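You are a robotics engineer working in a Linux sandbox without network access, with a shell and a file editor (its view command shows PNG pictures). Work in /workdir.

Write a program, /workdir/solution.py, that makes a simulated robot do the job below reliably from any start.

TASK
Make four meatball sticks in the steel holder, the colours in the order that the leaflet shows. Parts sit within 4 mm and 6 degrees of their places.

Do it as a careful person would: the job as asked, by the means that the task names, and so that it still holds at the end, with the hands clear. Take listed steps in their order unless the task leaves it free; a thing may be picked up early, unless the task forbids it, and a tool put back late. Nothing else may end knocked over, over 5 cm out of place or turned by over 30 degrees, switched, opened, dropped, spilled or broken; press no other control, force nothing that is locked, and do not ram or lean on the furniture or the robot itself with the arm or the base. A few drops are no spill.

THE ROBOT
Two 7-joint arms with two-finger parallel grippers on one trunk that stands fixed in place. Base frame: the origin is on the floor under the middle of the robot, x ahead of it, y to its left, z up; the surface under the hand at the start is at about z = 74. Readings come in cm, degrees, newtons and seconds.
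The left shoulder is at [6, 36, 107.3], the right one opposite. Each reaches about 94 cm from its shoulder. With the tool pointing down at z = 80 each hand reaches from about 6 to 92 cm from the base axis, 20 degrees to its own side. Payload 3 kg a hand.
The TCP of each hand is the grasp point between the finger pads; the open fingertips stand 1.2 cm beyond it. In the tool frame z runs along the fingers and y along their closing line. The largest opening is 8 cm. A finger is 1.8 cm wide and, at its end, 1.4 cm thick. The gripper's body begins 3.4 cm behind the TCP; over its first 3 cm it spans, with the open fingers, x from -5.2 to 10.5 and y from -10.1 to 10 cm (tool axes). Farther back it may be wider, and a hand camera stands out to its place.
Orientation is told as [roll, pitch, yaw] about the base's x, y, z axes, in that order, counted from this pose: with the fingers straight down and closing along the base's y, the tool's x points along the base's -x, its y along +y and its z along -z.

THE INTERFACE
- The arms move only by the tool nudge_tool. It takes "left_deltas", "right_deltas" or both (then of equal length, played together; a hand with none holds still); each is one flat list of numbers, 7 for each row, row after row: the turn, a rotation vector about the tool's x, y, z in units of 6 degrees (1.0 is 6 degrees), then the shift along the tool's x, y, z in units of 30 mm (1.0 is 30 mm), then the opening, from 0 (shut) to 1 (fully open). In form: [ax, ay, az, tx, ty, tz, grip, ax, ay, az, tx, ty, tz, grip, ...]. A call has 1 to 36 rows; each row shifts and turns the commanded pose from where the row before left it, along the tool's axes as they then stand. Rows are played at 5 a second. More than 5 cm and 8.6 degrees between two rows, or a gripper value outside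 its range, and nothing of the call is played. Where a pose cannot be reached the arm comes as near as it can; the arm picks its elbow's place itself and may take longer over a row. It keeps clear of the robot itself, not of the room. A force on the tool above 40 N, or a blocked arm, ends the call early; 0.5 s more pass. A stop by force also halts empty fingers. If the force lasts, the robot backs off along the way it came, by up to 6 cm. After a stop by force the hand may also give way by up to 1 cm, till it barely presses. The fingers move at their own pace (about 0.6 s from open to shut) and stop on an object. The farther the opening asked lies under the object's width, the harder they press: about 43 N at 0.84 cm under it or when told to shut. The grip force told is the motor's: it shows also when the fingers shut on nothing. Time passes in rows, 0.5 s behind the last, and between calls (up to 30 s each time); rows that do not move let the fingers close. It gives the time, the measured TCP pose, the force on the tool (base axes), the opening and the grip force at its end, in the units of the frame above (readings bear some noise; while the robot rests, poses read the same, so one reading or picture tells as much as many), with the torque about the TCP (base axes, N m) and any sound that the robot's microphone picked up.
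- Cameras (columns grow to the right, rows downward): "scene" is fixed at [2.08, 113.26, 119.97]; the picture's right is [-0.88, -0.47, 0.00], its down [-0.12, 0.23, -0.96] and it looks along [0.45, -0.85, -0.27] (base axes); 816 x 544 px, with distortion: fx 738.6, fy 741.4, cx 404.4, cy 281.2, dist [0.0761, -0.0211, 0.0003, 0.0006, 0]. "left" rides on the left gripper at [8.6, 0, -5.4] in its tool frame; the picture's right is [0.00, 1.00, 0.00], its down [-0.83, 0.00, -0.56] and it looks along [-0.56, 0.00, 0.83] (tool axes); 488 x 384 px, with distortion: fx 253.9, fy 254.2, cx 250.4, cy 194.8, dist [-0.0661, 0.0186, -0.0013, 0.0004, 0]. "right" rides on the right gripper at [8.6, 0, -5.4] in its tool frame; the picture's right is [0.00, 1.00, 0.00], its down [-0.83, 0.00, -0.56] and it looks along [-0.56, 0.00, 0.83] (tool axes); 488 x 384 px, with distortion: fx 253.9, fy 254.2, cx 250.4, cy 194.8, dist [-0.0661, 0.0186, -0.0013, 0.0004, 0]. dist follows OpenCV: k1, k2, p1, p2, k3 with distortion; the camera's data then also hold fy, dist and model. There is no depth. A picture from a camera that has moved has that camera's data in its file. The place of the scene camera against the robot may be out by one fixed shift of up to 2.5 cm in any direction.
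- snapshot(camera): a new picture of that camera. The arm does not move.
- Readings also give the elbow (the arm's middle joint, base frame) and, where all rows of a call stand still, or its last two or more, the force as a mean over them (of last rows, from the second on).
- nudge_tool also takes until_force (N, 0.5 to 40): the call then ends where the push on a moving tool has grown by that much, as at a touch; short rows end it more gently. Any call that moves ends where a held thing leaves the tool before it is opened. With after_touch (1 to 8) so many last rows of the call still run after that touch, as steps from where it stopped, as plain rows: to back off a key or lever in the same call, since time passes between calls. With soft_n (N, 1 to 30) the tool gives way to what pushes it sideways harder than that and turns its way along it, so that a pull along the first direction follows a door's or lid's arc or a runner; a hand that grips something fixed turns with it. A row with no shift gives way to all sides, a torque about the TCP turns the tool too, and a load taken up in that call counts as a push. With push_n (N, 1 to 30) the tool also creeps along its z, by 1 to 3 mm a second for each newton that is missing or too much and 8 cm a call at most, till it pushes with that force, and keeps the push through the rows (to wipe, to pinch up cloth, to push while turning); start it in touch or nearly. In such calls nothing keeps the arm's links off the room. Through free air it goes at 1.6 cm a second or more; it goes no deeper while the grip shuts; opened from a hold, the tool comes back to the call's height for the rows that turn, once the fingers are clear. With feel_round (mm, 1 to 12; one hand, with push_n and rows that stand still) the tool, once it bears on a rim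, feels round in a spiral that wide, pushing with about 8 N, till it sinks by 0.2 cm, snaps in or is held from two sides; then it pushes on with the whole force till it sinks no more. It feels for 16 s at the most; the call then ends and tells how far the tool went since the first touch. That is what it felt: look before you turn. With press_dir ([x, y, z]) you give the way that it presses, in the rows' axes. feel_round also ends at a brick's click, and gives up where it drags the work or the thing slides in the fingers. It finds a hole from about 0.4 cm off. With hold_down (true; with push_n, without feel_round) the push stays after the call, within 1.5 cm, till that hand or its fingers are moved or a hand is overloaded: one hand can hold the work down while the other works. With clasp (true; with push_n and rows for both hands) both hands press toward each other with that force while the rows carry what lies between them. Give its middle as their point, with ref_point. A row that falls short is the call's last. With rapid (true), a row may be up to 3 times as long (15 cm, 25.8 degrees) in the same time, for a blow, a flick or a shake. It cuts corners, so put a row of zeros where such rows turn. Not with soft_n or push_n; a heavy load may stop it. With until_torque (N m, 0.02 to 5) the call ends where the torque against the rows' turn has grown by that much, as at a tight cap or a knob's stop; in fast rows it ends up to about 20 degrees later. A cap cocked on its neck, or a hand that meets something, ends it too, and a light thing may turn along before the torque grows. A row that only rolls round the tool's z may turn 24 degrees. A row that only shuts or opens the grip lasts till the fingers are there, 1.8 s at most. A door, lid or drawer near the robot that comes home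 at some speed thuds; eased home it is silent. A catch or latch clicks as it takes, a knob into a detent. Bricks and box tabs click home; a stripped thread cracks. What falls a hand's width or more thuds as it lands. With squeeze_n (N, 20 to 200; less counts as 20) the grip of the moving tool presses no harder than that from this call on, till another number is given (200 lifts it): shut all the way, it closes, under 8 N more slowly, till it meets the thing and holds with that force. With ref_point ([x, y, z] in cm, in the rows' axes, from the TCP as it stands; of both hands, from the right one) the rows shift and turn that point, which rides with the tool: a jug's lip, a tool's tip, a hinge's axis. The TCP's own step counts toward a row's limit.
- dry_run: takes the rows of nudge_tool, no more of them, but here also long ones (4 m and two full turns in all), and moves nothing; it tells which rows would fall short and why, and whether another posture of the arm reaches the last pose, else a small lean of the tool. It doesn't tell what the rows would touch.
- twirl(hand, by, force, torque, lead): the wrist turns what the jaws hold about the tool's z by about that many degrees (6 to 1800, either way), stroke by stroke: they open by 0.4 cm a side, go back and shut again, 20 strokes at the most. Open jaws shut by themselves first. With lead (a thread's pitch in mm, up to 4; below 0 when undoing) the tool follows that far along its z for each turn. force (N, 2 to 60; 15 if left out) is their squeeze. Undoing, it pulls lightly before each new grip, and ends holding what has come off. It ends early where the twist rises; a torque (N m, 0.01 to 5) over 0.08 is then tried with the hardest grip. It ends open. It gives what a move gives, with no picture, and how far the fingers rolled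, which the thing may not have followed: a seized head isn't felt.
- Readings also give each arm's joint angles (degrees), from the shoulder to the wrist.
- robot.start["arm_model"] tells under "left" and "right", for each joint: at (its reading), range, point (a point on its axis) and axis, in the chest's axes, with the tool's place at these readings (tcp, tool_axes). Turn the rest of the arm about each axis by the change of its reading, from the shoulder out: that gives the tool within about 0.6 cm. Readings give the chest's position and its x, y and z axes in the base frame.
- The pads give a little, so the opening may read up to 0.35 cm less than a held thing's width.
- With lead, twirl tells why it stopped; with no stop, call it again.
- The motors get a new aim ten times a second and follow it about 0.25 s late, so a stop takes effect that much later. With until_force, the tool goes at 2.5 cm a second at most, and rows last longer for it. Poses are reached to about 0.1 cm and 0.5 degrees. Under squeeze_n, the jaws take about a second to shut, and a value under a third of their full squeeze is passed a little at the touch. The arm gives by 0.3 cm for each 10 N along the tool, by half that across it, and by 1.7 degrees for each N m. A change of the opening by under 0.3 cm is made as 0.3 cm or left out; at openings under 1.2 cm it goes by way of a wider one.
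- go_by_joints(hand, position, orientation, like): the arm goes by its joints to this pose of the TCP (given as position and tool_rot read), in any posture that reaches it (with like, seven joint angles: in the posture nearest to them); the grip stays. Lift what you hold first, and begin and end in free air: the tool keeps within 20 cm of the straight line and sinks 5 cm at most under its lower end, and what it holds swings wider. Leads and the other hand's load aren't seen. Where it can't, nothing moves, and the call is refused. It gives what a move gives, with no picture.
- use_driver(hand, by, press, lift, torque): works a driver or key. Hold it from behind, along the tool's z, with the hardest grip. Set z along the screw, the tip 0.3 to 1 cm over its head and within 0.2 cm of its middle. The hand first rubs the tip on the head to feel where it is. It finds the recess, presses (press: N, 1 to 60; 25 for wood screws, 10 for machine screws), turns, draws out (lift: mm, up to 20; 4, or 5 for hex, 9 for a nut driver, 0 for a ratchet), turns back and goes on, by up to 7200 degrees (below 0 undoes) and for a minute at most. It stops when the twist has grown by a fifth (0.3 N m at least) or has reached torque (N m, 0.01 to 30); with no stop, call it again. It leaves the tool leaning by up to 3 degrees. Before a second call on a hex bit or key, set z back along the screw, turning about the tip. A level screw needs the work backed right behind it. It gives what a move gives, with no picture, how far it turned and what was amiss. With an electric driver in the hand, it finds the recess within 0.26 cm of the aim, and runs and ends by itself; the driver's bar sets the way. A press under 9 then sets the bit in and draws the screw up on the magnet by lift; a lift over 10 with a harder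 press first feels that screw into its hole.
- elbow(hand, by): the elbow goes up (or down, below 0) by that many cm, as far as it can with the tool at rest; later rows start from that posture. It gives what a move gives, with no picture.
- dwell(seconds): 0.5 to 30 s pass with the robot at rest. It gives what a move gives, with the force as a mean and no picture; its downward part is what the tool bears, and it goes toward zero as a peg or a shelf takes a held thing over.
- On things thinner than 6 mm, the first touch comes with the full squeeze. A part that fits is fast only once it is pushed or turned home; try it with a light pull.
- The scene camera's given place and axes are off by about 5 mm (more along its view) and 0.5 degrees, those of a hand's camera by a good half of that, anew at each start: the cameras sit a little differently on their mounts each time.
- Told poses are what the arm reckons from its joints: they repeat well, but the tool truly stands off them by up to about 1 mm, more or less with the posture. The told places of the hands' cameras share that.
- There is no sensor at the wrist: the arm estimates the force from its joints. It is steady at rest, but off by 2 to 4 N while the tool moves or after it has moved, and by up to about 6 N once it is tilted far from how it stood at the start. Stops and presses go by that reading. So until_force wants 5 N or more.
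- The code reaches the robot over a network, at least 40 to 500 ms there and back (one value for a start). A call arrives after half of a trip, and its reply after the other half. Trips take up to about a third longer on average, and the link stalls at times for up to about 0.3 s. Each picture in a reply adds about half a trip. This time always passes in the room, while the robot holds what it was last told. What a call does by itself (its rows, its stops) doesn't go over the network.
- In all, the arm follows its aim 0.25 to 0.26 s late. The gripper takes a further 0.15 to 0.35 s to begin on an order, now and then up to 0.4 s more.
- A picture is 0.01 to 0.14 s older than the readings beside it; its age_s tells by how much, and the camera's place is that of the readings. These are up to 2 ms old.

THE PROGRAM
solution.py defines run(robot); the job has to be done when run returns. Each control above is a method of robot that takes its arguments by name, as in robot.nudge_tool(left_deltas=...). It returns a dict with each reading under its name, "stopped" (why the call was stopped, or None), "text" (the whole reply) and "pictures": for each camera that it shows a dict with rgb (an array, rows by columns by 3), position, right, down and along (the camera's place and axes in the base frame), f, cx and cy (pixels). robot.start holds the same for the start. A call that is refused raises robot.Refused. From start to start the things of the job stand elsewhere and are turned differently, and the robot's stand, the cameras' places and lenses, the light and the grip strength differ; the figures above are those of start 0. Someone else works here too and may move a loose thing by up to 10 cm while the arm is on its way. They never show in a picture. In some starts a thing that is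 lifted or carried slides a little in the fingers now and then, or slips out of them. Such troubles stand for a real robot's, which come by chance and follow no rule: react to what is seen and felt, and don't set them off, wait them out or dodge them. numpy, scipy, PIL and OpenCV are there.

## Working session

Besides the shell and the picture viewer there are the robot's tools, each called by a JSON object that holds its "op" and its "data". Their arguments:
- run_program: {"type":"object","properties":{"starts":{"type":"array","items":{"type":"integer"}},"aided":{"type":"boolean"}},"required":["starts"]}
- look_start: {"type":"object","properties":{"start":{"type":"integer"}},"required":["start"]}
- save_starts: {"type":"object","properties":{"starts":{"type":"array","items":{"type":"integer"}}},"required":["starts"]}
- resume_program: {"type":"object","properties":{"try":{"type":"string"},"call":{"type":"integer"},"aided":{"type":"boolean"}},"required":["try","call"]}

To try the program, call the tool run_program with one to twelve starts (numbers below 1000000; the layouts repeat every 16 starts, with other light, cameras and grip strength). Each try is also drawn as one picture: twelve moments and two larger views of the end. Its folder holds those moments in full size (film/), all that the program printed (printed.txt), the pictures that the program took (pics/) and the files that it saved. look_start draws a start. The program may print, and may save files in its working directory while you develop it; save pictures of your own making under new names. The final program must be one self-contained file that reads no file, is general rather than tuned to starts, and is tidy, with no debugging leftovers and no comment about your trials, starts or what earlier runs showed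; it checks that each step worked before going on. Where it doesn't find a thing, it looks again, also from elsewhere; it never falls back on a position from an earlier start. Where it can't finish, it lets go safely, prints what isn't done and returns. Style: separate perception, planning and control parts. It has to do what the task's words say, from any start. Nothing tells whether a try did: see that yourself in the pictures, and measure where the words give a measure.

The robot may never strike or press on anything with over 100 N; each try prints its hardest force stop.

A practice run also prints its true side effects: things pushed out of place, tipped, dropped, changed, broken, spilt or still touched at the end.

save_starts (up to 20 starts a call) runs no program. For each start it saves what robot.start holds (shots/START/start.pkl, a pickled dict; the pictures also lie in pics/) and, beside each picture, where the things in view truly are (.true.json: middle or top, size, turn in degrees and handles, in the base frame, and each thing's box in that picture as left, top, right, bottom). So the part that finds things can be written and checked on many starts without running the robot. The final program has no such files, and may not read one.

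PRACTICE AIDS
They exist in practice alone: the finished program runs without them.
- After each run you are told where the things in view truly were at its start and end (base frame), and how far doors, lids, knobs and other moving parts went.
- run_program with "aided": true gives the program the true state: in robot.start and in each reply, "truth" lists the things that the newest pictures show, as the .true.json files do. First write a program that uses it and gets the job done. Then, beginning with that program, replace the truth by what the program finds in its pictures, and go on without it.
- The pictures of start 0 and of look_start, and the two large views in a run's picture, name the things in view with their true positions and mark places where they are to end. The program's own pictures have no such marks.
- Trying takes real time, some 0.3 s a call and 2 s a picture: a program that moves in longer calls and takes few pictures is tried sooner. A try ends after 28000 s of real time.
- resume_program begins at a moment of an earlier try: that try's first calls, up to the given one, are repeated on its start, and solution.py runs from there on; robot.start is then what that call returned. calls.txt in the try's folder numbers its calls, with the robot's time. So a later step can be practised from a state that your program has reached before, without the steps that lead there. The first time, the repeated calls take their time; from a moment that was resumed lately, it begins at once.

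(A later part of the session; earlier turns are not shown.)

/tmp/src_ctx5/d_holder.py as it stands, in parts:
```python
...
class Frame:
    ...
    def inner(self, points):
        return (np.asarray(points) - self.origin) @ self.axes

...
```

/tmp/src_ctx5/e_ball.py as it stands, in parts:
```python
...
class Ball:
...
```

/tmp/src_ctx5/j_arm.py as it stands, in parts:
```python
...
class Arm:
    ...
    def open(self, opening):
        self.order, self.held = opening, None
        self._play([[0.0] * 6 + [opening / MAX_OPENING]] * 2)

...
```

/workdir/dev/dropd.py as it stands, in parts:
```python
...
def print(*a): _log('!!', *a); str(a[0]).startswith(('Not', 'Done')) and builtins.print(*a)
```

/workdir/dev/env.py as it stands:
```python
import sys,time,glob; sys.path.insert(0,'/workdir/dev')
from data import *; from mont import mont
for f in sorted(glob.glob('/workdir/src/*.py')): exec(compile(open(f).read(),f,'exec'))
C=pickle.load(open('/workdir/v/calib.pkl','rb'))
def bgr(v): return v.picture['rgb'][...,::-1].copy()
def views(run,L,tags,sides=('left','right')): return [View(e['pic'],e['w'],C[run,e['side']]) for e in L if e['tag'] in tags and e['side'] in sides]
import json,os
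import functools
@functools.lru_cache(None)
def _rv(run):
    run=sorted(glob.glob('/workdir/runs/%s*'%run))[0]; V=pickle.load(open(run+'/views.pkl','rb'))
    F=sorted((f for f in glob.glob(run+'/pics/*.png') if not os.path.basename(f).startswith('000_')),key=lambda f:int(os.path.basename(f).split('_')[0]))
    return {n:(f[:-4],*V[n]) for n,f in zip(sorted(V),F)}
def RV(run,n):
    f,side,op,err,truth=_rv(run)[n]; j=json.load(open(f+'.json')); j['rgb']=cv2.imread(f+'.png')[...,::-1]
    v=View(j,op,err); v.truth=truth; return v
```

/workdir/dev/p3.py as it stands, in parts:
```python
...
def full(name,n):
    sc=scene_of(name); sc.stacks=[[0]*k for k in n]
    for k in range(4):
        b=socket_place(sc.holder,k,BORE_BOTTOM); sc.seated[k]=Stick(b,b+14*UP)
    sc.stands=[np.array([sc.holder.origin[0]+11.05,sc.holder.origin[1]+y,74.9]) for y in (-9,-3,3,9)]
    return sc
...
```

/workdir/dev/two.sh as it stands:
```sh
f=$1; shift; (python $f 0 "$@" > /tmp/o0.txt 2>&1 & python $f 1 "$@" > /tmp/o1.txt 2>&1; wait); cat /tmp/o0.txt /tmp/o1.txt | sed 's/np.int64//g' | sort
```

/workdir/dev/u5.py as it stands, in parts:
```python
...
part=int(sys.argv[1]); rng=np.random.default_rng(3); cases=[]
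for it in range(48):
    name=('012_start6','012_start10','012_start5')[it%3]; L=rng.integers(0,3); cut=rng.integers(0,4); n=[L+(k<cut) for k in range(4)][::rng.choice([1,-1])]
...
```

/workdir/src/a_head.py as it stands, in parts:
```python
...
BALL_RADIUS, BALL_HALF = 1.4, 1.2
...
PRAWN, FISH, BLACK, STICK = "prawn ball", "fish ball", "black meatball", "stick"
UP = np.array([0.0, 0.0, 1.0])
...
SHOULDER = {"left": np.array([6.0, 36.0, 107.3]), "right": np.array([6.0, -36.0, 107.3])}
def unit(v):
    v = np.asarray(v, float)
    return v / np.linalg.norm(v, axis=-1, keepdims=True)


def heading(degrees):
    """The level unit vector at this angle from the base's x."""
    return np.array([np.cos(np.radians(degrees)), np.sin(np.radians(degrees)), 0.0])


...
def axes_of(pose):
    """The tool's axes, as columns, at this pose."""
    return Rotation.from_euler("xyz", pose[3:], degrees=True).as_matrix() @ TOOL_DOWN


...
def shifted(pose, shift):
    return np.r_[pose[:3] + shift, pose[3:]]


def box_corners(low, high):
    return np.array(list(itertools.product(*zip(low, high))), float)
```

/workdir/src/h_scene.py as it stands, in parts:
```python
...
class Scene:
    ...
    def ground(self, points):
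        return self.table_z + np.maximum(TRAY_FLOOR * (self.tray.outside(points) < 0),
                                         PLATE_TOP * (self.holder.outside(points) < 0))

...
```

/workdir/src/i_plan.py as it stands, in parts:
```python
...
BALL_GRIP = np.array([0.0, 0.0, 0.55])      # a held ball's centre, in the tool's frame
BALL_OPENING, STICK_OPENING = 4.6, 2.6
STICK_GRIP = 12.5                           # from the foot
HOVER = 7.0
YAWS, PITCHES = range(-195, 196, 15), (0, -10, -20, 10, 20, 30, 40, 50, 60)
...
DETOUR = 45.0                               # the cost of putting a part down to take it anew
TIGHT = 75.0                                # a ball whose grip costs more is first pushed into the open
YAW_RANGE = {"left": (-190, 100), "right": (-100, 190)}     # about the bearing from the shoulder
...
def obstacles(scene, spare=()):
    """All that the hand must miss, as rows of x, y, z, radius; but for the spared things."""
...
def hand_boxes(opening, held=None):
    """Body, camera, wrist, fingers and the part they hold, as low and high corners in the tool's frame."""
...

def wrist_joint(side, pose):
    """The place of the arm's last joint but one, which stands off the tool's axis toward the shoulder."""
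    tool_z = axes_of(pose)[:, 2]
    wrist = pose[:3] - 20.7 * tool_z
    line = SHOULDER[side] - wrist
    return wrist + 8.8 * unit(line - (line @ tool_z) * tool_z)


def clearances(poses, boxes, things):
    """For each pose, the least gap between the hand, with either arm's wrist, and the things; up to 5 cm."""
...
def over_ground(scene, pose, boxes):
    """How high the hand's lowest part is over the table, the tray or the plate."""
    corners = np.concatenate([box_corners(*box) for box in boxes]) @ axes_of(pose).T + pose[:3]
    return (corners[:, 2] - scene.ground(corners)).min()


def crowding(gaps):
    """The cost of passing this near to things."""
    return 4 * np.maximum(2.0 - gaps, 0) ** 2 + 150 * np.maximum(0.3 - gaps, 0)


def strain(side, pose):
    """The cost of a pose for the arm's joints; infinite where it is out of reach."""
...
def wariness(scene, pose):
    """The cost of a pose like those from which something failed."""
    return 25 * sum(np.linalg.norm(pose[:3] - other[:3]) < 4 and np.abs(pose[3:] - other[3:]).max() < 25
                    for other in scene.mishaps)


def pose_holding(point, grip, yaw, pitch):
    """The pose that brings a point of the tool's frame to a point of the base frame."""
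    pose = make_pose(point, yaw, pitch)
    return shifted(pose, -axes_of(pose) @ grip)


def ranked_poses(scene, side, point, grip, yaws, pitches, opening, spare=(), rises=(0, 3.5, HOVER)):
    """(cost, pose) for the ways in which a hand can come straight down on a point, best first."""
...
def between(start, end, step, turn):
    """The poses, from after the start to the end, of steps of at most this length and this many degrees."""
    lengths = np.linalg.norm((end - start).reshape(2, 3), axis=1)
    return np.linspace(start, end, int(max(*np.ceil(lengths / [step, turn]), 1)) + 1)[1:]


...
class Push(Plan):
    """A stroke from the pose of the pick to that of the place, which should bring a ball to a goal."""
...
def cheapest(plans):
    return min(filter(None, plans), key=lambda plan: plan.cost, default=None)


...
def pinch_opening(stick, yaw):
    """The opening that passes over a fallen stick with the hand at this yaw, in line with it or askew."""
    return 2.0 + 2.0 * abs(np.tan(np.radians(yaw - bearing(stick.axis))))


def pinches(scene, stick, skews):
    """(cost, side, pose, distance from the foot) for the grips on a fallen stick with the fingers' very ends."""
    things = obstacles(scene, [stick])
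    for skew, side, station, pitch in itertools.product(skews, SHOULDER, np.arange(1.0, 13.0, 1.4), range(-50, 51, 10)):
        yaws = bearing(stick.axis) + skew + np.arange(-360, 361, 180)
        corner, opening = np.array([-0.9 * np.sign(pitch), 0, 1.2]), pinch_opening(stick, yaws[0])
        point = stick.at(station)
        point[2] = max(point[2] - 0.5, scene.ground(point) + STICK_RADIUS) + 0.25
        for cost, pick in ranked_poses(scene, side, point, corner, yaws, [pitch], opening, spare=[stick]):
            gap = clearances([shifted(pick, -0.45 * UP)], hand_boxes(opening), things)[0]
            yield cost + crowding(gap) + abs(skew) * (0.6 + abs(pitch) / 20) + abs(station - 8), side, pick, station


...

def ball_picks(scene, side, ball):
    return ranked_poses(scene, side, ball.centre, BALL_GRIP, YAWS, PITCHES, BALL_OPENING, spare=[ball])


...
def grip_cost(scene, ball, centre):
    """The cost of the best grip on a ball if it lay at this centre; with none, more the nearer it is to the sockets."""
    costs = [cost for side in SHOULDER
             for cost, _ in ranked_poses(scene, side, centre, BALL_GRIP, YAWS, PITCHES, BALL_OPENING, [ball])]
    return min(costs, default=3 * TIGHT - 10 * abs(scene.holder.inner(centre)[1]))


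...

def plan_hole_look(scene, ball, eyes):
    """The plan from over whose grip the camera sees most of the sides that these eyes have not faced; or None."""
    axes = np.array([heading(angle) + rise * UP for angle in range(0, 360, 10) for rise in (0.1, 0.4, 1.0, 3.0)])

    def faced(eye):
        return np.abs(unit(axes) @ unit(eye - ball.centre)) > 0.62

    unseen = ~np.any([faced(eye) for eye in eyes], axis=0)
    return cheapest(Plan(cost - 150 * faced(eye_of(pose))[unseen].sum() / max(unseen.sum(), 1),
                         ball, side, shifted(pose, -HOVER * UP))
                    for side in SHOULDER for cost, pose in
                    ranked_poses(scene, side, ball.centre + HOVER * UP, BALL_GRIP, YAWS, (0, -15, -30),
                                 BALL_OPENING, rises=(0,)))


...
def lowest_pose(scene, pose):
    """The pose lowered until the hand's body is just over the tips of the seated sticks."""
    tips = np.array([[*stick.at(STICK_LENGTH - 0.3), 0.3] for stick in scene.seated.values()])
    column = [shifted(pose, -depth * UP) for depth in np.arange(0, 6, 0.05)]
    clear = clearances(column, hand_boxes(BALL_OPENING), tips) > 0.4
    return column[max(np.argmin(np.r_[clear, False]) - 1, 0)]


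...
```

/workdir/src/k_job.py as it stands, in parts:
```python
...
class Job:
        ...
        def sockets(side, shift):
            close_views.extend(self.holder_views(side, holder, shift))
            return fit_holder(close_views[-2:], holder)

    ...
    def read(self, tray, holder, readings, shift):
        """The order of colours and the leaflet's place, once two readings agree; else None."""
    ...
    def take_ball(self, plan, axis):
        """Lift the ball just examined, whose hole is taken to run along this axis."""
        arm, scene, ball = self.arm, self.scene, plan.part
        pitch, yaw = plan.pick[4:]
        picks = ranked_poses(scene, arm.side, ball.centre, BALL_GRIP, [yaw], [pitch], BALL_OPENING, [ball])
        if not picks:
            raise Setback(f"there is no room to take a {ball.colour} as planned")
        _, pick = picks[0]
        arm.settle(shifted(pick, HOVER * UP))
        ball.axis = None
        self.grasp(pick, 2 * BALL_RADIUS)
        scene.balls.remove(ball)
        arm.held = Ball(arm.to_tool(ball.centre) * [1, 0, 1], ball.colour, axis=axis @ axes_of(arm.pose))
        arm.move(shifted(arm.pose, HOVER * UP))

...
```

```bash
cd /workdir && time sh dev/two.sh dev/u5.py; cat dev/p3.py | head -30; cat dev/b9.py | head -30
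```

```text
FAIL start10 [(0), (0), (0), (0)] [-0.4 -0.9] 221 2s
FAIL start10 [(1), (1), (1), (2)] [-0.9 -7.4] 216 3s
FAIL start10 [(2), (1), (1), (1)] [0.8 1. ] 217 2s
FAIL start10 [(2), (2), (1), (1)] [ 0.6 -7.4] 219 2s
FAIL start10 [(2), (2), (1), (1)] [1.6 5. ] 209 2s
FAIL start10 [(3), (3), (2), (2)] [1.9 5.3] 206 2s
FAIL start10 [(3), (3), (2), (2)] [2.4 9.8] 201 2s
FAIL start10 [(3), (3), (2), (2)] [2.6 2.5] 199 2s
FAIL start5 [(0), (0), (0), (0)] [-0.   7.4] 225 <p60 y-165> [1.2 7.7] 213 4s
FAIL start5 [(1), (1), (0), (0)] [2.4 3.3] 201 2s
FAIL start5 [(2), (1), (1), (1)] [2.3 3.9] 202 2s
FAIL start5 [(2), (2), (2), (1)] [1.4 5.5] 211 2s
FAIL start5 [(2), (2), (2), (2)] [ 1.8 -6.1] 207 2s
FAIL start5 [(2), (2), (2), (2)] [-1.1  5.3] 214 2s
FAIL start5 [(2), (2), (3), (3)] [1.6 6.3] 209 <p60 y-180> [2.6 6.3] 199 5s
FAIL start5 [(3), (3), (2), (2)] [ 2.8 -8.7] 197 2s
FAIL start6 [(1), (1), (0), (0)] [-0.4  5.6] 221 3s
FAIL start6 [(1), (1), (1), (1)] [ 0.3 -7.4] 222 2s
FAIL start6 [(1), (1), (1), (2)] [-1.3  1.3] 212 3s
FAIL start6 [(2), (2), (2), (2)] [1.7 1.5] 154 2s
FAIL start6 [(2), (3), (3), (3)] [-0.5  0.9] 220 3s
OK   start10 [(0), (0), (0), (0)] [ 2.3 -9. ] 134 <p20 y0> [  2.3 -10.7] 30 3s
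OK   start10 [(0), (0), (0), (1)] [-0.1  0.4] 224 <p60 y-180> [2.4 0.4] 38 4s
OK   start10 [(0), (0), (1), (1)] [-0.2  5.9] 223 <p50 y180> [2.1 5.9] 93 8s
OK   start10 [(0), (0), (1), (1)] [-2.3  2.9] 25 0s
OK   start10 [(1), (1), (1), (0)] [ 2.4 -2.9] 201 <p20 y0> [ 2.4 -4.1] 147 <p30 y-15> [ 2.2 -4.8] 112 7s
OK   start10 [(1), (1), (2), (2)] [-2.2 -2.3] 26 0s
OK   start10 [(2), (2), (2), (3)] [-2.2  7.7] 65 0s
OK   start10 [(2), (3), (3), (3)] [-2.5  3.8] 25 0s
OK   start5 [(0), (0), (0), (0)] [-2.4 -2.9] 24 0s
OK   start5 [(0), (0), (0), (1)] [ -1.9 -11.2] 29 0s
OK   start5 [(0), (0), (0), (1)] [ -2.7 -10.5] 26 0s
OK   start5 [(0), (0), (1), (1)] [ -0.7 -12. ] 52 0s
OK   start5 [(1), (1), (1), (1)] [ -2.3 -10.2] 25 0s
OK   start5 [(1), (1), (1), (2)] [-2.1  4.3] 26 0s
OK   start5 [(1), (2), (2), (2)] [-1.8 -8.3] 85 <p60 y-180> [-1.8 -4.5] 63 4s
OK   start5 [(2), (2), (3), (3)] [ -1.2 -12. ] 97 <p60 y-150> [  1.3 -16.3] 6 2s
OK   start6 [(0), (0), (1), (1)] [-1.6  7.7] 98 4s
OK   start6 [(0), (1), (1), (1)] [-1.7  8.1] 112 4s
OK   start6 [(1), (0), (0), (0)] [-1.5  0.4] 210 <p50 y-180> [2.2 0.4] 66 5s
OK   start6 [(1), (1), (1), (2)] [2.4 1.1] 94 3s
OK   start6 [(1), (2), (2), (2)] [-1.6  0.6] 209 <p60 y-180> [2.1 0.6] 124 8s
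OK   start6 [(2), (2), (1), (1)] [ 2.3 -2.8] 202 <p40 y15> [ 2.1 -1.8] 135 5s
OK   start6 [(2), (2), (2), (1)] [ 2.1 -5.6] 116 3s
OK   start6 [(2), (2), (2), (1)] [-1.9 -0.1] 126 <p60 y-180> [ 2.6 -0.1] 55 6s
OK   start6 [(2), (2), (3), (3)] [  2.1 -10.8] 21 0s
OK   start6 [(2), (2), (3), (3)] [ 2.4 -7.2] 122 4s
OK   start6 [(3), (3), (3), (2)] [ -2.2 -10.6] 25 0s
ok 12
ok 15
exec(open('/workdir/dev/b9.py').read().rsplit('if __name__',1)[0])
def full(name,n):
    sc=scene_of(name); sc.stacks=[[0]*k for k in n]
    for k in range(4):
        b=socket_place(sc.holder,k,BORE_BOTTOM); sc.seated[k]=Stick(b,b+14*UP)
    sc.stands=[np.array([sc.holder.origin[0]+11.05,sc.holder.origin[1]+y,74.9]) for y in (-9,-3,3,9)]
    return sc
if __name__=='__main__':
  for name,n in (("012_start10",(1,1,0,0)),("012_start10",(3,3,2,2)),("012_start5",(3,3,2,2)),("012_start6",(3,3,2,2))):
    sc=full(name,n); o=sc.holder.origin; print(n,o)
    for dx in (-6,-4.5,-2.5,-1.5,0,1.5,2.5,4.5,6,8):
        row=[]
        for dy in (0,1.5,3.25,6.5,9.75,12.2):
            p=o+[dx,dy,0]; p[2]=sc.ground(p)+1.2
            if min(np.linalg.norm((p-socket_place(sc.holder,k,0))[:2]) for k in range(4))<2.35: row.append('   -   '.ljust(20)); continue
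            b=Ball(p,FISH); sc.balls=[b]
            r=[(c,pose,s) for s in SHOULDER for c,pose in ranked_poses(sc,s,p,BALL_GRIP,YAWS,(0,-10,-20,10,20,30,40,50,60,70),BALL_OPENING,[b])]
            r=min(r,key=lambda e:e[0],default=None)
            row.append(('none' if r is None else '%3.0f %s p%d y%d'%(r[0],r[2][0],r[1][4],r[1][5])).ljust(20))
        print('%5.1f'%dx,*row)
# spot_balls on recorded runs: false positives / misses, with the plate allowed
exec(open('/workdir/dev/env.py').read())
import re
np.set_printoptions(suppress=True,precision=2,linewidth=200)
def scene_of(name):
    t=open(glob.glob('/workdir/runs/%s*'%name)[0]+'/out.txt').read()
    F=lambda m:Frame(np.array([float(x) for x in m[0].split(',')]),float(m[1].replace('np.float64(','').replace(')','')),np.array([float(x) for x in m[2].split(',')]))
    pat=r'%s  -> Frame\(origin=array\(\[([^\]]*)\]\), yaw=([^,]*), half=array\(\[([^\]]*)\]'
    h=F(re.findall(pat%'fit_holder',t)[0]); lf=F(re.findall(pat%'locate_leaflet',t)[0])
    return Scene(Frame(np.r_[h.origin[:2]+[3.55,0],74.9],90,np.array([33,12.5])),h,lf)
if __name__=='__main__':
  for name in sys.argv[1:]:
    sc=scene_of(name); fp=tp=pl=0
    for n in _rv(name):
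        v=RV(name,n)
        if not v.truth or v.opening<2.9: continue
        T=[t for t in v.truth if 'ball' in t['name']]
        sc.stacks=[[0]*max([0]+[1+round((t['centre'][2]-80.5)/2.45) for t in T if 79<t['centre'][2]<87 and np.linalg.norm((t['centre']-socket_place(sc.holder,k,0))[:2])<1]) for k in range(4)]
        sc.balls=[]
        for b in sc.note_balls(v):
            d=min([np.linalg.norm(b.centre-t['centre']) for t in T],default=99)
            on=sc.holder.outside(b.centre)<0
            if d>1.5: fp+=1; (on or b.distance<30) and print(name,n,'FP',b.colour,b.centre,round(b.trust,2),round(b.distance),'PLATE'*int(on),round(d,1))
            else: tp+=1; pl+=on
    print(name,'tp',tp,'on plate',pl,'fp',fp,flush=True)
real	1m3.399s
user	2m2.199s
sys	0m1.572s
```

```bash
cd /workdir && time python dev/p3.py
```

```text
(1, 1, 0, 0) [65.76 -4.82 74.05]
 -6.0   3 l p-20 y0          3 l p-20 y0          3 l p-20 y0          3 l p-20 y0          3 l p-20 y0          3 l p-20 y0       
 -4.5  13 l p-20 y0         13 l p-20 y0         13 l p-20 y0         13 l p-20 y0         12 l p-20 y0          8 l p-20 y-15     
 -2.5  31 l p60 y-180       25 l p60 y-180       25 l p60 y-180       31 r p60 y180        72 l p60 y-150       29 r p60 y165      
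 -1.5 none                    -                    -                 none                    -                  26 r p60 y150      
  0.0 none                    -                    -                 none                    -                  86 l p60 y60       
  1.5 none                    -                    -                 none                    -                  52 l p60 y45       
  2.5  93 r p20 y0          85 r p20 y0         none                  99 l p20 y0         132 l p50 y45         80 l p50 y45       
  4.5  11 r p10 y0          32 r p-20 y180      138 r p-10 y180       13 l p10 y0          28 l p-20 y-180      15 l p-20 y-150    
  6.0  11 r p10 y0          16 r p-10 y165       23 r p-10 y165       15 l p10 y0          19 l p-10 y-180      12 l p-10 y-150    
  8.0  14 r p0 y180         10 r p0 y15          13 r p0 y165         16 l p0 y-180        11 l p0 y-165         8 l p10 y-15      
(3, 3, 2, 2) [65.76 -4.82 74.05]
 -6.0   6 l p-20 y0          6 l p-20 y0          6 l p-20 y0          6 l p-20 y0          6 l p-20 y0          6 l p-20 y0       
 -4.5  20 r p50 y180        20 r p50 y180        20 r p50 y180        20 r p50 y180        21 l p50 y-180       15 l p-20 y-30     
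 -2.5  89 l p40 y-180       66 l p60 y-165       25 l p60 y-180       89 r p40 y180       120 l p60 y-165       29 r p60 y165      
 -1.5 none                    -                    -                 none                    -                  35 r p60 y135      
  0.0 none                    -                    -                 none                    -                  86 l p60 y60       
  1.5 none                    -                    -                 none                    -                  52 l p60 y45       
  2.5  93 r p20 y0         none                 none                  99 l p20 y0         none                  80 l p50 y45       
  4.5  38 r p10 y0         126 r p-20 y180      none                  40 l p10 y0         124 l p-20 y-180      19 l p-20 y-150    
  6.0  26 r p-20 y165       20 r p-10 y165       58 r p-10 y180       30 l p-20 y-150      24 l p-20 y-165      15 l p-10 y-150    
  8.0  14 r p0 y180         14 r p0 y165         13 r p0 y165         16 l p0 y-180        11 l p0 y-165         9 l p10 y-15      
(3, 3, 2, 2) [70.72  0.08 74.02]
 -6.0   6 l p-20 y0          6 l p-20 y0          6 l p-20 y0          6 l p-20 y0          6 l p-20 y0          6 l p-20 y0       
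 -4.5  20 l p50 y-180       21 l p50 y-180       21 l p50 y-180       21 l p50 y-180       21 l p50 y-180       15 l p-20 y-30     
 -2.5  91 l p40 y-180       65 l p60 y-165       25 l p60 y-180       93 l p40 y-180      126 l p60 y-165       29 r p60 y165      
 -1.5 none                    -                    -                 none                    -                  52 r p60 y150      
  0.0 none                    -                    -                 none                    -                  85 l p60 y60       
  1.5 none                    -                    -                 none                    -                 130 l p60 y60       
  2.5 none                 none                 none                 none                 none                 124 l p50 y60       
  4.5 none                 none                 none                  50 l p10 y0         none                  29 l p-20 y-150    
  6.0 none                 none                 none                  40 l p0 y0           60 l p-10 y-180      20 l p-10 y-150    
  8.0 107 l p-10 y0        123 l p10 y-180       88 l p10 y-180       26 l p0 y-180        17 l p0 y-165        14 l p0 y-180      
(3, 3, 2, 2) [60.55 -9.83 74.  ]
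 -6.0   6 l p-20 y0          6 l p-20 y0          6 l p-20 y0          6 l p-20 y0          6 l p-20 y0          6 l p-20 y0       
 -4.5  21 l p50 y-180       21 l p50 y-180       21 l p50 y-180       21 l p50 y-180       22 l p50 y-180       15 l p-20 y-30     
 -2.5  91 l p40 y-180       65 l p60 y-165       25 l p60 y-180       94 l p40 y-180      127 l p60 y-165       29 r p60 y165      
 -1.5 none                    -                    -                 none                    -                  39 r p60 y135      
  0.0 none                    -                    -                 none                    -                  81 l p60 y60       
  1.5 none                    -                    -                 none                    -                  49 l p60 y30       
  2.5  86 r p30 y0         152 r p50 y-15       none                  85 r p30 y0         none                  24 l p60 y45       
  4.5  38 r p10 y0         110 r p-20 y180      110 r p-20 y180       38 l p10 y0         109 r p-20 y180       18 l p-20 y-150    
  6.0  11 r p-20 y180       11 r p-20 y180       11 r p-20 y180       12 r p-20 y180       14 r p-20 y165        9 l p-20 y-165    
  8.0  10 r p-10 y180       10 r p-10 y180        8 r p-10 y180       10 r p-10 y180        7 r p-10 y165        4 l p10 y-15      
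real	0m50.021s
user	0m49.657s
sys	0m0.100s
```

```bash
cd /workdir && cp -r src /tmp/src_ctx6 && cat > /tmp/pp.py <<'EOF'
def shoved(scene, centre, poses, boxes, things):
    """The places of a ball that the hand shoves ahead of it through these poses, as far as it does not jam."""
    track = []
    for pose in poses:
        axes = axes_of(pose)
        for _ in range(6):
            on_hand = np.clip((centre - pose[:3]) @ axes, boxes[:, 0], boxes[:, 1]) @ axes.T + pose[:3]
            lines = centre - np.r_[on_hand, things[:, :3]]
            overlaps = np.r_[np.full(len(boxes), BALL_RADIUS), BALL_HALF + things[:, 3]] - np.linalg.norm(lines, axis=1)
            if overlaps.max() < 0.06:
                track.append(centre)
                break
            centre = centre + overlaps.max() * unit(lines[overlaps.argmax()] * [1, 1, 0])
            centre[2] = scene.ground(centre) + BALL_HALF
        else:
            break
    return track


def strokes(scene, ball):
    """The level strokes of the shut fingers that have room and would move a ball."""
    things, with_ball, boxes = obstacles(scene, [ball]), obstacles(scene), hand_boxes(0.0)
    for yaw, pitch, turn, aside in itertools.product(YAWS, (-30, *PITCHES, 70, 75), range(0, 360, 90), (0, 0.9, -0.9)):
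        way, corner = heading(yaw + turn), np.array([-0.9 * np.sign(pitch), 0, 1.2])
        point = ball.centre - 1.0 * way + aside * heading(yaw + turn + 90) - 0.6 * UP
        middle = pose_holding(point, corner, yaw, pitch)
        side = min(SHOULDER, key=lambda side: strain(side, middle))
        if strain(side, middle) > 30 or (turn == 0 and pitch > 20):
            continue
        lift = max(0.3 - over_ground(scene, middle, boxes), 0)
        middle = shifted(middle, lift * UP)
        if lift > 1.05 or clearances([middle], boxes, things)[0] < 0:
            continue
        starts = [shifted(middle, -lead * way) for lead in (1.5, 2.5, 3.5, 5.0)]
        gaps = [clearances([shifted(start, rise * UP) for rise in (0, 3.5, HOVER)], boxes, with_ball).min() for start in starts]
        start, gap = starts[np.argmax(gaps)], max(gaps)
        poses = list(between(start, shifted(middle, 4.0 * way), 0.25, 1.0))
        clear = (clearances(poses, boxes, things) > 0) & [strain(side, pose) < 30 for pose in poses]
        track = shoved(scene, ball.centre, poses[:np.argmin(np.r_[clear, False])], boxes, things)
        if gap > 0 and track and over_ground(scene, poses[len(track) - 1], boxes) > 0.1:
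            travel = np.linalg.norm(track[-1] - ball.centre)
            cost = strain(side, start) + wariness(scene, start) + crowding(gap) + 10 * abs(aside) - 20 * travel
            if travel > 0.6:
                yield Push(cost, ball, side, start, poses[len(track) - 1], track[-1])


def plan_push(scene, ball):
    """The stroke that best frees a ball from a tight place; None if none is needed or helps."""
    tightness = grip_cost(scene, ball, ball.centre)
    if tightness < TIGHT:
        return None
    by_goal = {}
    for push in strokes(scene, ball):
        by_goal.setdefault(tuple((push.goal / 1.5).round()), []).append(push)
    pushes = []
    for push in map(cheapest, by_goal.values()):
        left = grip_cost(scene, ball, push.goal)
        if left < tightness - 5:
            pushes.append(replace(push, cost=TIGHT + 0.1 * push.cost + 0.4 * left))
    return cheapest(pushes)
EOF
time sh dev/two.sh dev/u5.py /tmp/pp.py
```

```text
FAIL start10 [(1), (1), (1), (2)] [-0.9 -7.4] 216 <p60 y-180> [ 1.8 -7.4] 207 8s
FAIL start10 [(2), (1), (1), (1)] [0.8 1. ] 217 <p60 y-180> [1.8 1. ] 207 5s
FAIL start10 [(2), (2), (1), (1)] [ 0.6 -7.4] 219 <p60 y-180> [ 1.8 -7.4] 207 7s
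FAIL start10 [(2), (2), (1), (1)] [1.6 5. ] 209 3s
FAIL start10 [(3), (3), (2), (2)] [1.9 5.3] 206 3s
FAIL start10 [(3), (3), (2), (2)] [2.4 9.8] 201 3s
FAIL start10 [(3), (3), (2), (2)] [2.6 2.5] 199 3s
FAIL start5 [(1), (1), (0), (0)] [2.4 3.3] 201 2s
FAIL start5 [(2), (1), (1), (1)] [2.3 3.9] 202 2s
FAIL start5 [(2), (2), (2), (1)] [1.4 5.5] 211 2s
FAIL start5 [(2), (2), (2), (2)] [ 1.8 -6.1] 207 2s
FAIL start5 [(2), (2), (2), (2)] [-1.1  5.3] 214 <p60 y-180> [1.8 5.5] 207 6s
FAIL start5 [(2), (2), (3), (3)] [1.6 6.3] 209 2s
FAIL start5 [(3), (3), (2), (2)] [ 2.8 -8.7] 197 3s
FAIL start6 [(1), (1), (0), (0)] [-0.4  5.6] 221 <p60 y-180> [1.8 5.6] 207 11s
FAIL start6 [(1), (1), (1), (2)] [-1.3  1.3] 212 5s
FAIL start6 [(1), (2), (2), (2)] [-1.6  0.6] 209 7s
FAIL start6 [(2), (2), (2), (2)] [1.7 1.5] 154 4s
FAIL start6 [(2), (3), (3), (3)] [-0.5  0.9] 220 <p60 y-180> [1.9 0.9] 206 9s
OK   start10 [(0), (0), (0), (0)] [ 2.3 -9. ] 134 <p-30 y180> [  1.5 -14.6] 14 6s
OK   start10 [(0), (0), (0), (0)] [-0.4 -0.9] 221 <p50 y-180> [ 2.6 -0.9] 15 7s
OK   start10 [(0), (0), (0), (1)] [-0.1  0.4] 224 <p40 y-180> [2.3 0.4] 57 5s
OK   start10 [(0), (0), (1), (1)] [-0.2  5.9] 223 <p40 y-180> [2.5 5.9] 31 6s
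OK   start10 [(0), (0), (1), (1)] [-2.3  2.9] 25 0s
OK   start10 [(1), (1), (1), (0)] [ 2.4 -2.9] 201 <p-30 y165> [ 5.  -0.7] 22 3s
OK   start10 [(1), (1), (2), (2)] [-2.2 -2.3] 26 0s
OK   start10 [(2), (2), (2), (3)] [-2.2  7.7] 65 0s
OK   start10 [(2), (3), (3), (3)] [-2.5  3.8] 25 0s
OK   start5 [(0), (0), (0), (0)] [-0.   7.4] 225 <p50 y-180> [2.7 7.4] 120 8s
OK   start5 [(0), (0), (0), (0)] [-2.4 -2.9] 24 0s
OK   start5 [(0), (0), (0), (1)] [ -1.9 -11.2] 29 0s
OK   start5 [(0), (0), (0), (1)] [ -2.7 -10.5] 26 0s
OK   start5 [(0), (0), (1), (1)] [ -0.7 -12. ] 52 0s
OK   start5 [(1), (1), (1), (1)] [ -2.3 -10.2] 25 0s
OK   start5 [(1), (1), (1), (2)] [-2.1  4.3] 26 0s
OK   start5 [(1), (2), (2), (2)] [-1.8 -8.3] 85 <p60 y-180> [ -2.2 -14.6] 13 7s
OK   start5 [(2), (2), (3), (3)] [ -1.2 -12. ] 97 <p70 y-75> [ -4.6 -11.9] 16 8s
OK   start6 [(0), (0), (1), (1)] [-1.6  7.7] 98 <p40 y-180> [2.5 7.5] 15 9s
OK   start6 [(0), (1), (1), (1)] [-1.7  8.1] 112 <p70 y-180> [-2.4 11.1] 35 9s
OK   start6 [(1), (0), (0), (0)] [-1.5  0.4] 210 <p40 y-180> [2.1 0.4] 85 <p-30 y180> [ 2.3 -5.4] 44 13s
OK   start6 [(1), (1), (1), (1)] [ 0.3 -7.4] 222 <p60 y-180> [ 2.  -7.4] 128 11s
OK   start6 [(1), (1), (1), (2)] [2.4 1.1] 94 5s
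OK   start6 [(2), (2), (1), (1)] [ 2.3 -2.8] 202 <p-30 y180> [ 2.3 -8.6] 102 <p-30 y180> [  2.8 -14.6] 9 13s
OK   start6 [(2), (2), (2), (1)] [ 2.1 -5.6] 116 <p-30 y180> [  2.4 -11.5] 22 6s
OK   start6 [(2), (2), (2), (1)] [-1.9 -0.1] 126 8s
OK   start6 [(2), (2), (3), (3)] [  2.1 -10.8] 21 0s
OK   start6 [(2), (2), (3), (3)] [ 2.4 -7.2] 122 5s
OK   start6 [(3), (3), (3), (2)] [ -2.2 -10.6] 25 0s
ok 11
ok 18
real	2m2.066s
user	3m34.211s
sys	0m0.165s
```

```bash
cd /workdir && cat > /tmp/dbg.py <<'EOF'
exec(open('/workdir/dev/p3.py').read().rsplit('if __name__',1)[0])
exec(open('/tmp/pp.py').read())
sc=full('012_start10',(2,2,1,1)); o=sc.holder.origin
b=Ball(o+[0.6,-7.4,3.5],FISH); sc.balls=[b]
things=obstacles(sc,[b]); boxes=hand_boxes(0.0)
for pitch in (60,65,70,75):
  for x in (-1,0,1,1.5,2):
    p=pose_holding(o+[x,-6.5,2.9],np.array([-.9,0,1.2]),180,pitch)
    lift=max(0.3-over_ground(sc,p,boxes),0); p=shifted(p,lift*UP)
    per=[round(clearances([p],boxes[k:k+1],things)[0],1) for k in range(len(boxes))]
    print(pitch,x,'lift %.2f'%lift,'strain %.0f'%strain('right',p),per)
EOF
python /tmp/dbg.py | sed 's/np.float64//g'
```

```text
60 -1 lift 0.00 strain 14 [(1.8), (3.5), (0.9), (1.4), (5.0), (5.0), (0.7), (0.7), (0.8), (0.8), (0.8), (0.8), (1.0), (1.0)]
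60 0 lift 0.00 strain 14 [(0.8), (3.3), (1.4), (1.4), (4.8), (5.0), (0.6), (0.6), (0.3), (0.3), (0.0), (0.0), (0.1), (0.1)]
60 1 lift 0.00 strain 14 [(-0.1), (2.3), (1.6), (1.4), (4.3), (5.0), (0.6), (0.6), (0.0), (0.0), (-0.4), (-0.4), (-0.7), (-0.7)]
60 1.5 lift 0.00 strain 14 [(-0.5), (1.8), (1.1), (1.3), (4.2), (5.0), (0.7), (0.7), (0.1), (0.1), (-0.5), (-0.5), (-0.9), (-0.9)]
60 2 lift 0.00 strain 14 [(-0.8), (1.4), (0.6), (1.0), (4.0), (5.0), (0.7), (0.7), (0.2), (0.2), (-0.4), (-0.4), (-1.1), (-1.1)]
65 -1 lift 0.00 strain 15 [(2.3), (2.9), (0.4), (1.7), (4.9), (5.0), (0.7), (0.7), (1.0), (1.0), (1.0), (1.0), (1.3), (1.3)]
65 0 lift 0.00 strain 15 [(1.3), (2.9), (0.8), (1.4), (4.2), (5.0), (0.6), (0.7), (0.4), (0.4), (0.2), (0.2), (0.4), (0.4)]
65 1 lift 0.00 strain 15 [(0.4), (2.8), (1.2), (1.4), (3.5), (5.0), (0.6), (0.6), (0.1), (0.1), (-0.2), (-0.2), (-0.4), (-0.4)]
65 1.5 lift 0.00 strain 15 [(-0.0), (2.3), (1.4), (1.4), (3.3), (5.0), (0.7), (0.7), (0.1), (0.1), (-0.4), (-0.4), (-0.7), (-0.7)]
65 2 lift 0.00 strain 15 [(-0.4), (1.8), (1.0), (1.1), (3.1), (5.0), (0.7), (0.7), (0.2), (0.2), (-0.4), (-0.4), (-0.9), (-0.9)]
70 -1 lift 0.49 strain 16 [(2.6), (2.7), (0.3), (2.4), (4.6), (5.0), (0.7), (0.7), (0.9), (0.9), (1.1), (1.1), (1.5), (1.5)]
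70 0 lift 0.49 strain 16 [(1.6), (2.7), (0.6), (1.7), (3.8), (5.0), (0.5), (0.5), (0.3), (0.3), (0.2), (0.2), (0.5), (0.5)]
70 1 lift 0.49 strain 16 [(0.7), (3.0), (0.9), (1.4), (3.1), (5.0), (0.4), (0.4), (-0.0), (-0.0), (-0.4), (-0.4), (-0.4), (-0.4)]
70 1.5 lift 0.49 strain 16 [(0.2), (2.9), (1.1), (1.4), (2.8), (5.0), (0.5), (0.5), (-0.1), (-0.1), (-0.5), (-0.5), (-0.8), (-0.8)]
70 2 lift 0.49 strain 16 [(-0.2), (2.4), (1.1), (1.4), (2.6), (5.0), (0.6), (0.6), (0.0), (0.0), (-0.6), (-0.6), (-1.0), (-1.0)]
75 -1 lift 1.06 strain 17 [(2.9), (2.5), (0.2), (3.4), (4.4), (5.0), (0.4), (0.4), (1.0), (1.0), (1.2), (1.2), (1.6), (1.7)]
75 0 lift 1.06 strain 17 [(2.0), (2.6), (0.5), (2.5), (3.5), (5.0), (0.3), (0.3), (0.2), (0.2), (0.3), (0.3), (0.7), (0.7)]
75 1 lift 1.06 strain 17 [(1.0), (2.9), (0.8), (1.8), (2.8), (5.0), (0.2), (0.2), (-0.2), (-0.2), (-0.5), (-0.5), (-0.3), (-0.3)]
75 1.5 lift 1.06 strain 17 [(0.5), (3.0), (0.9), (1.6), (2.4), (5.0), (0.3), (0.3), (-0.2), (-0.2), (-0.7), (-0.7), (-0.8), (-0.8)]
75 2 lift 1.06 strain 17 [(0.0), (2.9), (1.0), (1.4), (2.2), (5.0), (0.4), (0.4), (-0.2), (-0.2), (-0.7), (-0.7), (-1.2), (-1.2)]
```

```bash
cd /workdir && cat >> /tmp/pp.py <<'EOF'


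EDGE_GRIPS = np.array([[0.55, 0.0, 0.8], [-0.55, 0.0, 0.8]])
def grip_cost(scene, ball, centre):
    costs = [cost + extra for side in SHOULDER for extra, grip in zip((0, 25, 25), (BALL_GRIP, *EDGE_GRIPS))
             for cost, _ in ranked_poses(scene, side, centre, grip, YAWS, PITCHES, BALL_OPENING, [ball])]
    return min(costs, default=3 * TIGHT - 10 * abs(scene.holder.inner(centre)[1]))
EOF
sed -i 's/(-30, \*PITCHES, 70, 75)/(-30, *PITCHES)/' /tmp/pp.py
time sh dev/two.sh dev/u5.py /tmp/pp.py
```

```text
FAIL start10 [(2), (2), (1), (1)] [1.6 5. ] 209 4s
FAIL start10 [(3), (3), (2), (2)] [1.9 5.3] 206 3s
FAIL start10 [(3), (3), (2), (2)] [2.4 9.8] 201 4s
FAIL start10 [(3), (3), (2), (2)] [2.6 2.5] 199 3s
FAIL start5 [(1), (1), (0), (0)] [2.4 3.3] 201 3s
FAIL start5 [(2), (1), (1), (1)] [2.3 3.9] 202 3s
FAIL start5 [(2), (2), (2), (1)] [1.4 5.5] 211 3s
FAIL start5 [(2), (2), (2), (2)] [ 1.8 -6.1] 207 3s
FAIL start5 [(2), (2), (2), (2)] [-1.1  5.3] 214 <p60 y-180> [1.8 5.5] 207 8s
FAIL start5 [(2), (2), (3), (3)] [1.6 6.3] 209 3s
FAIL start5 [(3), (3), (2), (2)] [ 2.8 -8.7] 197 5s
FAIL start6 [(1), (1), (1), (2)] [-1.3  1.3] 212 <p60 y-180> [1.6 1. ] 157 13s
FAIL start6 [(1), (2), (2), (2)] [-1.6  0.6] 163 10s
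FAIL start6 [(2), (3), (3), (3)] [-0.5  0.9] 220 <p60 y-180> [1.9 0.9] 206 12s
OK   start10 [(0), (0), (0), (0)] [ 2.3 -9. ] 98 <p-30 y180> [  1.5 -14.6] 14 10s
OK   start10 [(0), (0), (0), (0)] [-0.4 -0.9] 221 <p50 y-180> [ 2.6 -0.9] 15 10s
OK   start10 [(0), (0), (0), (1)] [-0.1  0.4] 224 <p40 y-180> [2.3 0.4] 41 6s
OK   start10 [(0), (0), (1), (1)] [-0.2  5.9] 223 <p40 y-180> [2.5 5.9] 31 10s
OK   start10 [(0), (0), (1), (1)] [-2.3  2.9] 25 1s
OK   start10 [(1), (1), (1), (0)] [ 2.4 -2.9] 179 <p-30 y165> [ 5.  -0.7] 22 5s
OK   start10 [(1), (1), (1), (2)] [-0.9 -7.4] 216 <p60 y-180> [ 1.8 -7.4] 128 12s
OK   start10 [(1), (1), (2), (2)] [-2.2 -2.3] 26 1s
OK   start10 [(2), (1), (1), (1)] [0.8 1. ] 217 <p60 y-180> [1.8 1. ] 138 8s
OK   start10 [(2), (2), (1), (1)] [ 0.6 -7.4] 219 <p60 y-180> [ 1.8 -7.4] 127 11s
OK   start10 [(2), (2), (2), (3)] [-2.2  7.7] 65 1s
OK   start10 [(2), (3), (3), (3)] [-2.5  3.8] 25 1s
OK   start5 [(0), (0), (0), (0)] [-0.   7.4] 225 <p50 y-180> [2.7 7.4] 59 6s
OK   start5 [(0), (0), (0), (0)] [-2.4 -2.9] 24 1s
OK   start5 [(0), (0), (0), (1)] [ -1.9 -11.2] 29 1s
OK   start5 [(0), (0), (0), (1)] [ -2.7 -10.5] 26 1s
OK   start5 [(0), (0), (1), (1)] [ -0.7 -12. ] 52 1s
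OK   start5 [(1), (1), (1), (1)] [ -2.3 -10.2] 25 1s
OK   start5 [(1), (1), (1), (2)] [-2.1  4.3] 26 1s
OK   start5 [(1), (2), (2), (2)] [-1.8 -8.3] 85 <p60 y-180> [ -2.2 -14.6] 13 10s
OK   start5 [(2), (2), (3), (3)] [ -1.2 -12. ] 97 <p60 y-150> [ -1.1 -14.8] 19 12s
OK   start6 [(0), (0), (1), (1)] [-1.6  7.7] 86 <p40 y-180> [2.5 7.5] 15 12s
OK   start6 [(0), (1), (1), (1)] [-1.7  8.1] 112 12s
OK   start6 [(1), (0), (0), (0)] [-1.5  0.4] 107 <p40 y-180> [2.1 0.4] 37 12s
OK   start6 [(1), (1), (0), (0)] [-0.4  5.6] 221 <p60 y-180> [1.8 5.6] 129 17s
OK   start6 [(1), (1), (1), (1)] [ 0.3 -7.4] 222 <p60 y-180> [ 2.  -7.4] 104 18s
OK   start6 [(1), (1), (1), (2)] [2.4 1.1] 39 1s
OK   start6 [(2), (2), (1), (1)] [ 2.3 -2.8] 175 <p-30 y180> [ 2.3 -8.6] 102 <p-30 y180> [  2.8 -14.6] 9 20s
OK   start6 [(2), (2), (2), (1)] [ 2.1 -5.6] 90 <p-30 y180> [  2.4 -11.5] 22 11s
OK   start6 [(2), (2), (2), (1)] [-1.9 -0.1] 124 13s
OK   start6 [(2), (2), (2), (2)] [1.7 1.5] 134 5s
OK   start6 [(2), (2), (3), (3)] [  2.1 -10.8] 21 1s
OK   start6 [(2), (2), (3), (3)] [ 2.4 -7.2] 122 <p60 y-60> [ 2.  -6.4] 106 17s
OK   start6 [(3), (3), (3), (2)] [ -2.2 -10.6] 25 1s
ok 15
ok 19
real	2m55.493s
user	5m23.774s
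sys	0m0.133s
```

```bash
cd /workdir && cat dev/ed.py && cat > /tmp/e1.py <<'EOF'
exec(open('/workdir/dev/ed.py').read())
s=open('/workdir/src/i_plan.py').read()
a=s.index('def grip_cost('); b=s.index('def plan_hole_look(')
new='''def grip_cost(scene, ball, centre):
    """The cost of the best grip on a ball if it lay at this centre; with none, more the nearer to the sockets."""
    costs = [cost for side in SHOULDER for cost, _ in ball_picks(scene, side, ball, centre)]
    return min(costs, default=3 * TIGHT - 10 * abs(scene.holder.inner(centre)[1]))


def shoved(scene, centre, poses, boxes, things):
    """The places of a ball that the hand shoves ahead of it through these poses, as far as it does not jam."""
    track, spans = [], np.r_[np.full(len(boxes), BALL_RADIUS), BALL_HALF + things[:, 3]]
    for pose in poses:
        axes = axes_of(pose)
        for _ in range(6):
            on_hand = np.clip((centre - pose[:3]) @ axes, boxes[:, 0], boxes[:, 1]) @ axes.T + pose[:3]
            lines = centre - np.r_[on_hand, things[:, :3]]
            overlaps = spans - np.linalg.norm(lines, axis=1)
            if overlaps.max() < 0.06:
                track.append(centre)
                break
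            centre = centre + overlaps.max() * unit(lines[overlaps.argmax()] * [1, 1, 0])
            centre[2] = scene.ground(centre) + BALL_HALF
        else:
            break
    return track


def strokes(scene, ball):
    """The level strokes of the shut fingers that have room and would move a ball."""
    things, with_ball, boxes = obstacles(scene, [ball]), obstacles(scene), hand_boxes(0.0)
    for yaw, pitch, turn, aside in itertools.product(YAWS, (-30, *PITCHES), (0, 90, 180, 270), (0, 0.9, -0.9)):
        way = heading(yaw + turn)
        point = ball.centre - way + aside * np.cross(UP, way) - 0.6 * UP
        middle = pose_holding(point, finger_corner(pitch), yaw, pitch)
        side = min(SHOULDER, key=lambda side: strain(side, middle))
        if strain(side, middle) > 30 or (turn == 0 and pitch > 20):
            continue
        lift = max(0.3 - over_ground(scene, middle, boxes), 0)
        middle = shifted(middle, lift * UP)
        if lift > 1.0 or clearances([middle], boxes, things)[0] < 0:
            continue
        starts = [shifted(middle, -lead * way) for lead in (1.5, 2.5, 3.5, 5.0)]
        gaps = [clearances([shifted(start, rise * UP) for rise in (0, 3.5, HOVER)], boxes, with_ball).min()
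                for start in starts]
        start, gap = starts[np.argmax(gaps)], max(gaps)
        poses = between(start, shifted(middle, 4.0 * way), 0.25, 1.0)
        clear = (clearances(poses, boxes, things) > 0) & [strain(side, pose) < 30 for pose in poses]
        track = shoved(scene, ball.centre, poses[:leading(clear)], boxes, things)
        if gap > 0 and track and over_ground(scene, end := poses[len(track) - 1], boxes) > 0.1:
            travel = np.linalg.norm(track[-1] - ball.centre)
            cost = strain(side, start) + wariness(scene, start) + crowding(gap) + 10 * abs(aside) - 20 * travel
            if travel > 0.6:
                yield Push(cost, ball, side, start, end, track[-1])


def plan_push(scene, ball):
    """The stroke that best frees a ball from a tight place; None if none is needed or helps."""
    tightness = grip_cost(scene, ball, ball.centre)
    if tightness < TIGHT:
        return None
    by_goal, pushes = {}, []
    for push in strokes(scene, ball):
        by_goal.setdefault(tuple((push.goal / 1.5).round()), []).append(push)
    for push in map(cheapest, by_goal.values()):
        left = grip_cost(scene, ball, push.goal)
        if left < tightness - 5:
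            pushes.append(replace(push, cost=TIGHT + 0.1 * push.cost + 0.4 * left))
    return cheapest(pushes)


'''
s=s[:a]+new+s[b:]
s=s.replace('''def ball_picks(scene, side, ball):
    return ranked_poses(scene, side, ball.centre, BALL_GRIP, YAWS, PITCHES, BALL_OPENING, spare=[ball])
''','''def ball_picks(scene, side, ball, centre=None, yaws=YAWS, pitches=PITCHES):
    """(cost, pose) for the grips on a ball, best first; also with the fingers' corners where room is short."""
    def grips(point, extra):
        return [(cost + extra, pose) for cost, pose in ranked_poses(
            scene, side, ball.centre if centre is None else centre, point, yaws, pitches, BALL_OPENING, [ball])]

    picks = grips(BALL_GRIP, 0)
    if not picks or picks[0][0] > AWKWARD:
        picks += grips(CORNER_GRIP, AWKWARD) + grips(CORNER_GRIP * [-1, 1, 1], AWKWARD)
    return sorted(picks, key=lambda entry: entry[0])
''')
s=s.replace('''BALL_OPENING, STICK_OPENING = 4.6, 2.6
''','''CORNER_GRIP = np.array([0.55, 0.0, 0.8])    # the same, where the fingers cannot come so near
BALL_OPENING, STICK_OPENING = 4.6, 2.6
''')
s=s.replace('''TIGHT = 75.0 ''','''AWKWARD = 25.0                              # the cost of a grip with the fingers' corners
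TIGHT = 75.0 ''')
s=s.replace('''def wrist_joint(side, pose):''','''def finger_corner(pitch):
    """The lowest point of the fingers' ends with the tool at this pitch, in the tool's frame."""
    return np.array([-0.9 * np.sign(pitch), 0, 1.2])


def wrist_joint(side, pose):''')
s=s.replace('''        corner, opening = np.array([-0.9 * np.sign(pitch), 0, 1.2]), pinch_opening(stick, yaws[0])
''','''        corner, opening = finger_corner(pitch), pinch_opening(stick, yaws[0])
''')
s=s.replace("return column[max(np.argmin(np.r_[clear, False]) - 1, 0)]","return column[max(leading(clear) - 1, 0)]")
open('/workdir/src/i_plan.py','w').write(s)
s=open('/workdir/src/a_head.py').read()
s=s.replace('''def box_corners(low, high):''','''def leading(flags):
    """How many flags are true before the first false one."""
    return np.argmin(np.r_[flags, False])


def box_corners(low, high):''')
open('/workdir/src/a_head.py','w').write(s)
s=open('/workdir/src/k_job.py').read()
old='''        picks = ranked_poses(scene, arm.side, ball.centre, BALL_GRIP, [yaw], [pitch], BALL_OPENING, [ball])
'''
assert old in s
s=s.replace(old,'''        picks = ball_picks(scene, arm.side, ball, yaws=[yaw], pitches=[pitch])
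''')
open('/workdir/src/k_job.py','w').write(s)
EOF
python /tmp/e1.py && sh build.sh dropc && sed -i 's/range(48)/range(12)/' dev/u5.py && sh dev/two.sh dev/u5.py; sed -i 's/range(12)/range(48)/' dev/u5.py
```

```text
def sub(p,a,b,new):
    p='/workdir/src/'+p; s=open(p).read(); i=s.index(a); j=s.index(b,i) if b else len(s); open(p,'w').write(s[:i]+new+s[j:])
def rep(p,a,b):
    p='/workdir/src/'+p; s=open(p).read(); assert s.count(a)==1,(p,a,s.count(a)); open(p,'w').write(s.replace(a,b))
def app(p,t): open('/workdir/src/'+p,'a').write(t)
FAIL start10 [(2), (2), (1), (1)] [1.6 5. ] 209 3s
FAIL start5 [(1), (1), (0), (0)] [2.4 3.3] 201 3s
FAIL start6 [(2), (3), (3), (3)] [-0.5  0.9] 220 <p60 y-180> [1.9 0.9] 206 11s
OK   start10 [(0), (0), (0), (0)] [-0.4 -0.9] 221 <p50 y-180> [ 2.6 -0.9] 15 8s
OK   start10 [(0), (0), (1), (1)] [-0.2  5.9] 223 <p40 y-180> [2.5 5.9] 31 9s
OK   start10 [(0), (0), (1), (1)] [-2.3  2.9] 25 0s
OK   start5 [(0), (0), (0), (0)] [-2.4 -2.9] 24 0s
OK   start5 [(1), (1), (1), (1)] [ -2.3 -10.2] 25 0s
OK   start5 [(2), (2), (3), (3)] [ -1.2 -12. ] 97 <p60 y-150> [ -1.1 -14.8] 19 9s
OK   start6 [(0), (1), (1), (1)] [-1.7  8.1] 112 10s
OK   start6 [(2), (2), (2), (2)] [1.7 1.5] 134 5s
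OK   start6 [(2), (2), (3), (3)] [ 2.4 -7.2] 122 <p60 y-60> [ 2.  -6.4] 106 16s
ok 4
ok 5
```

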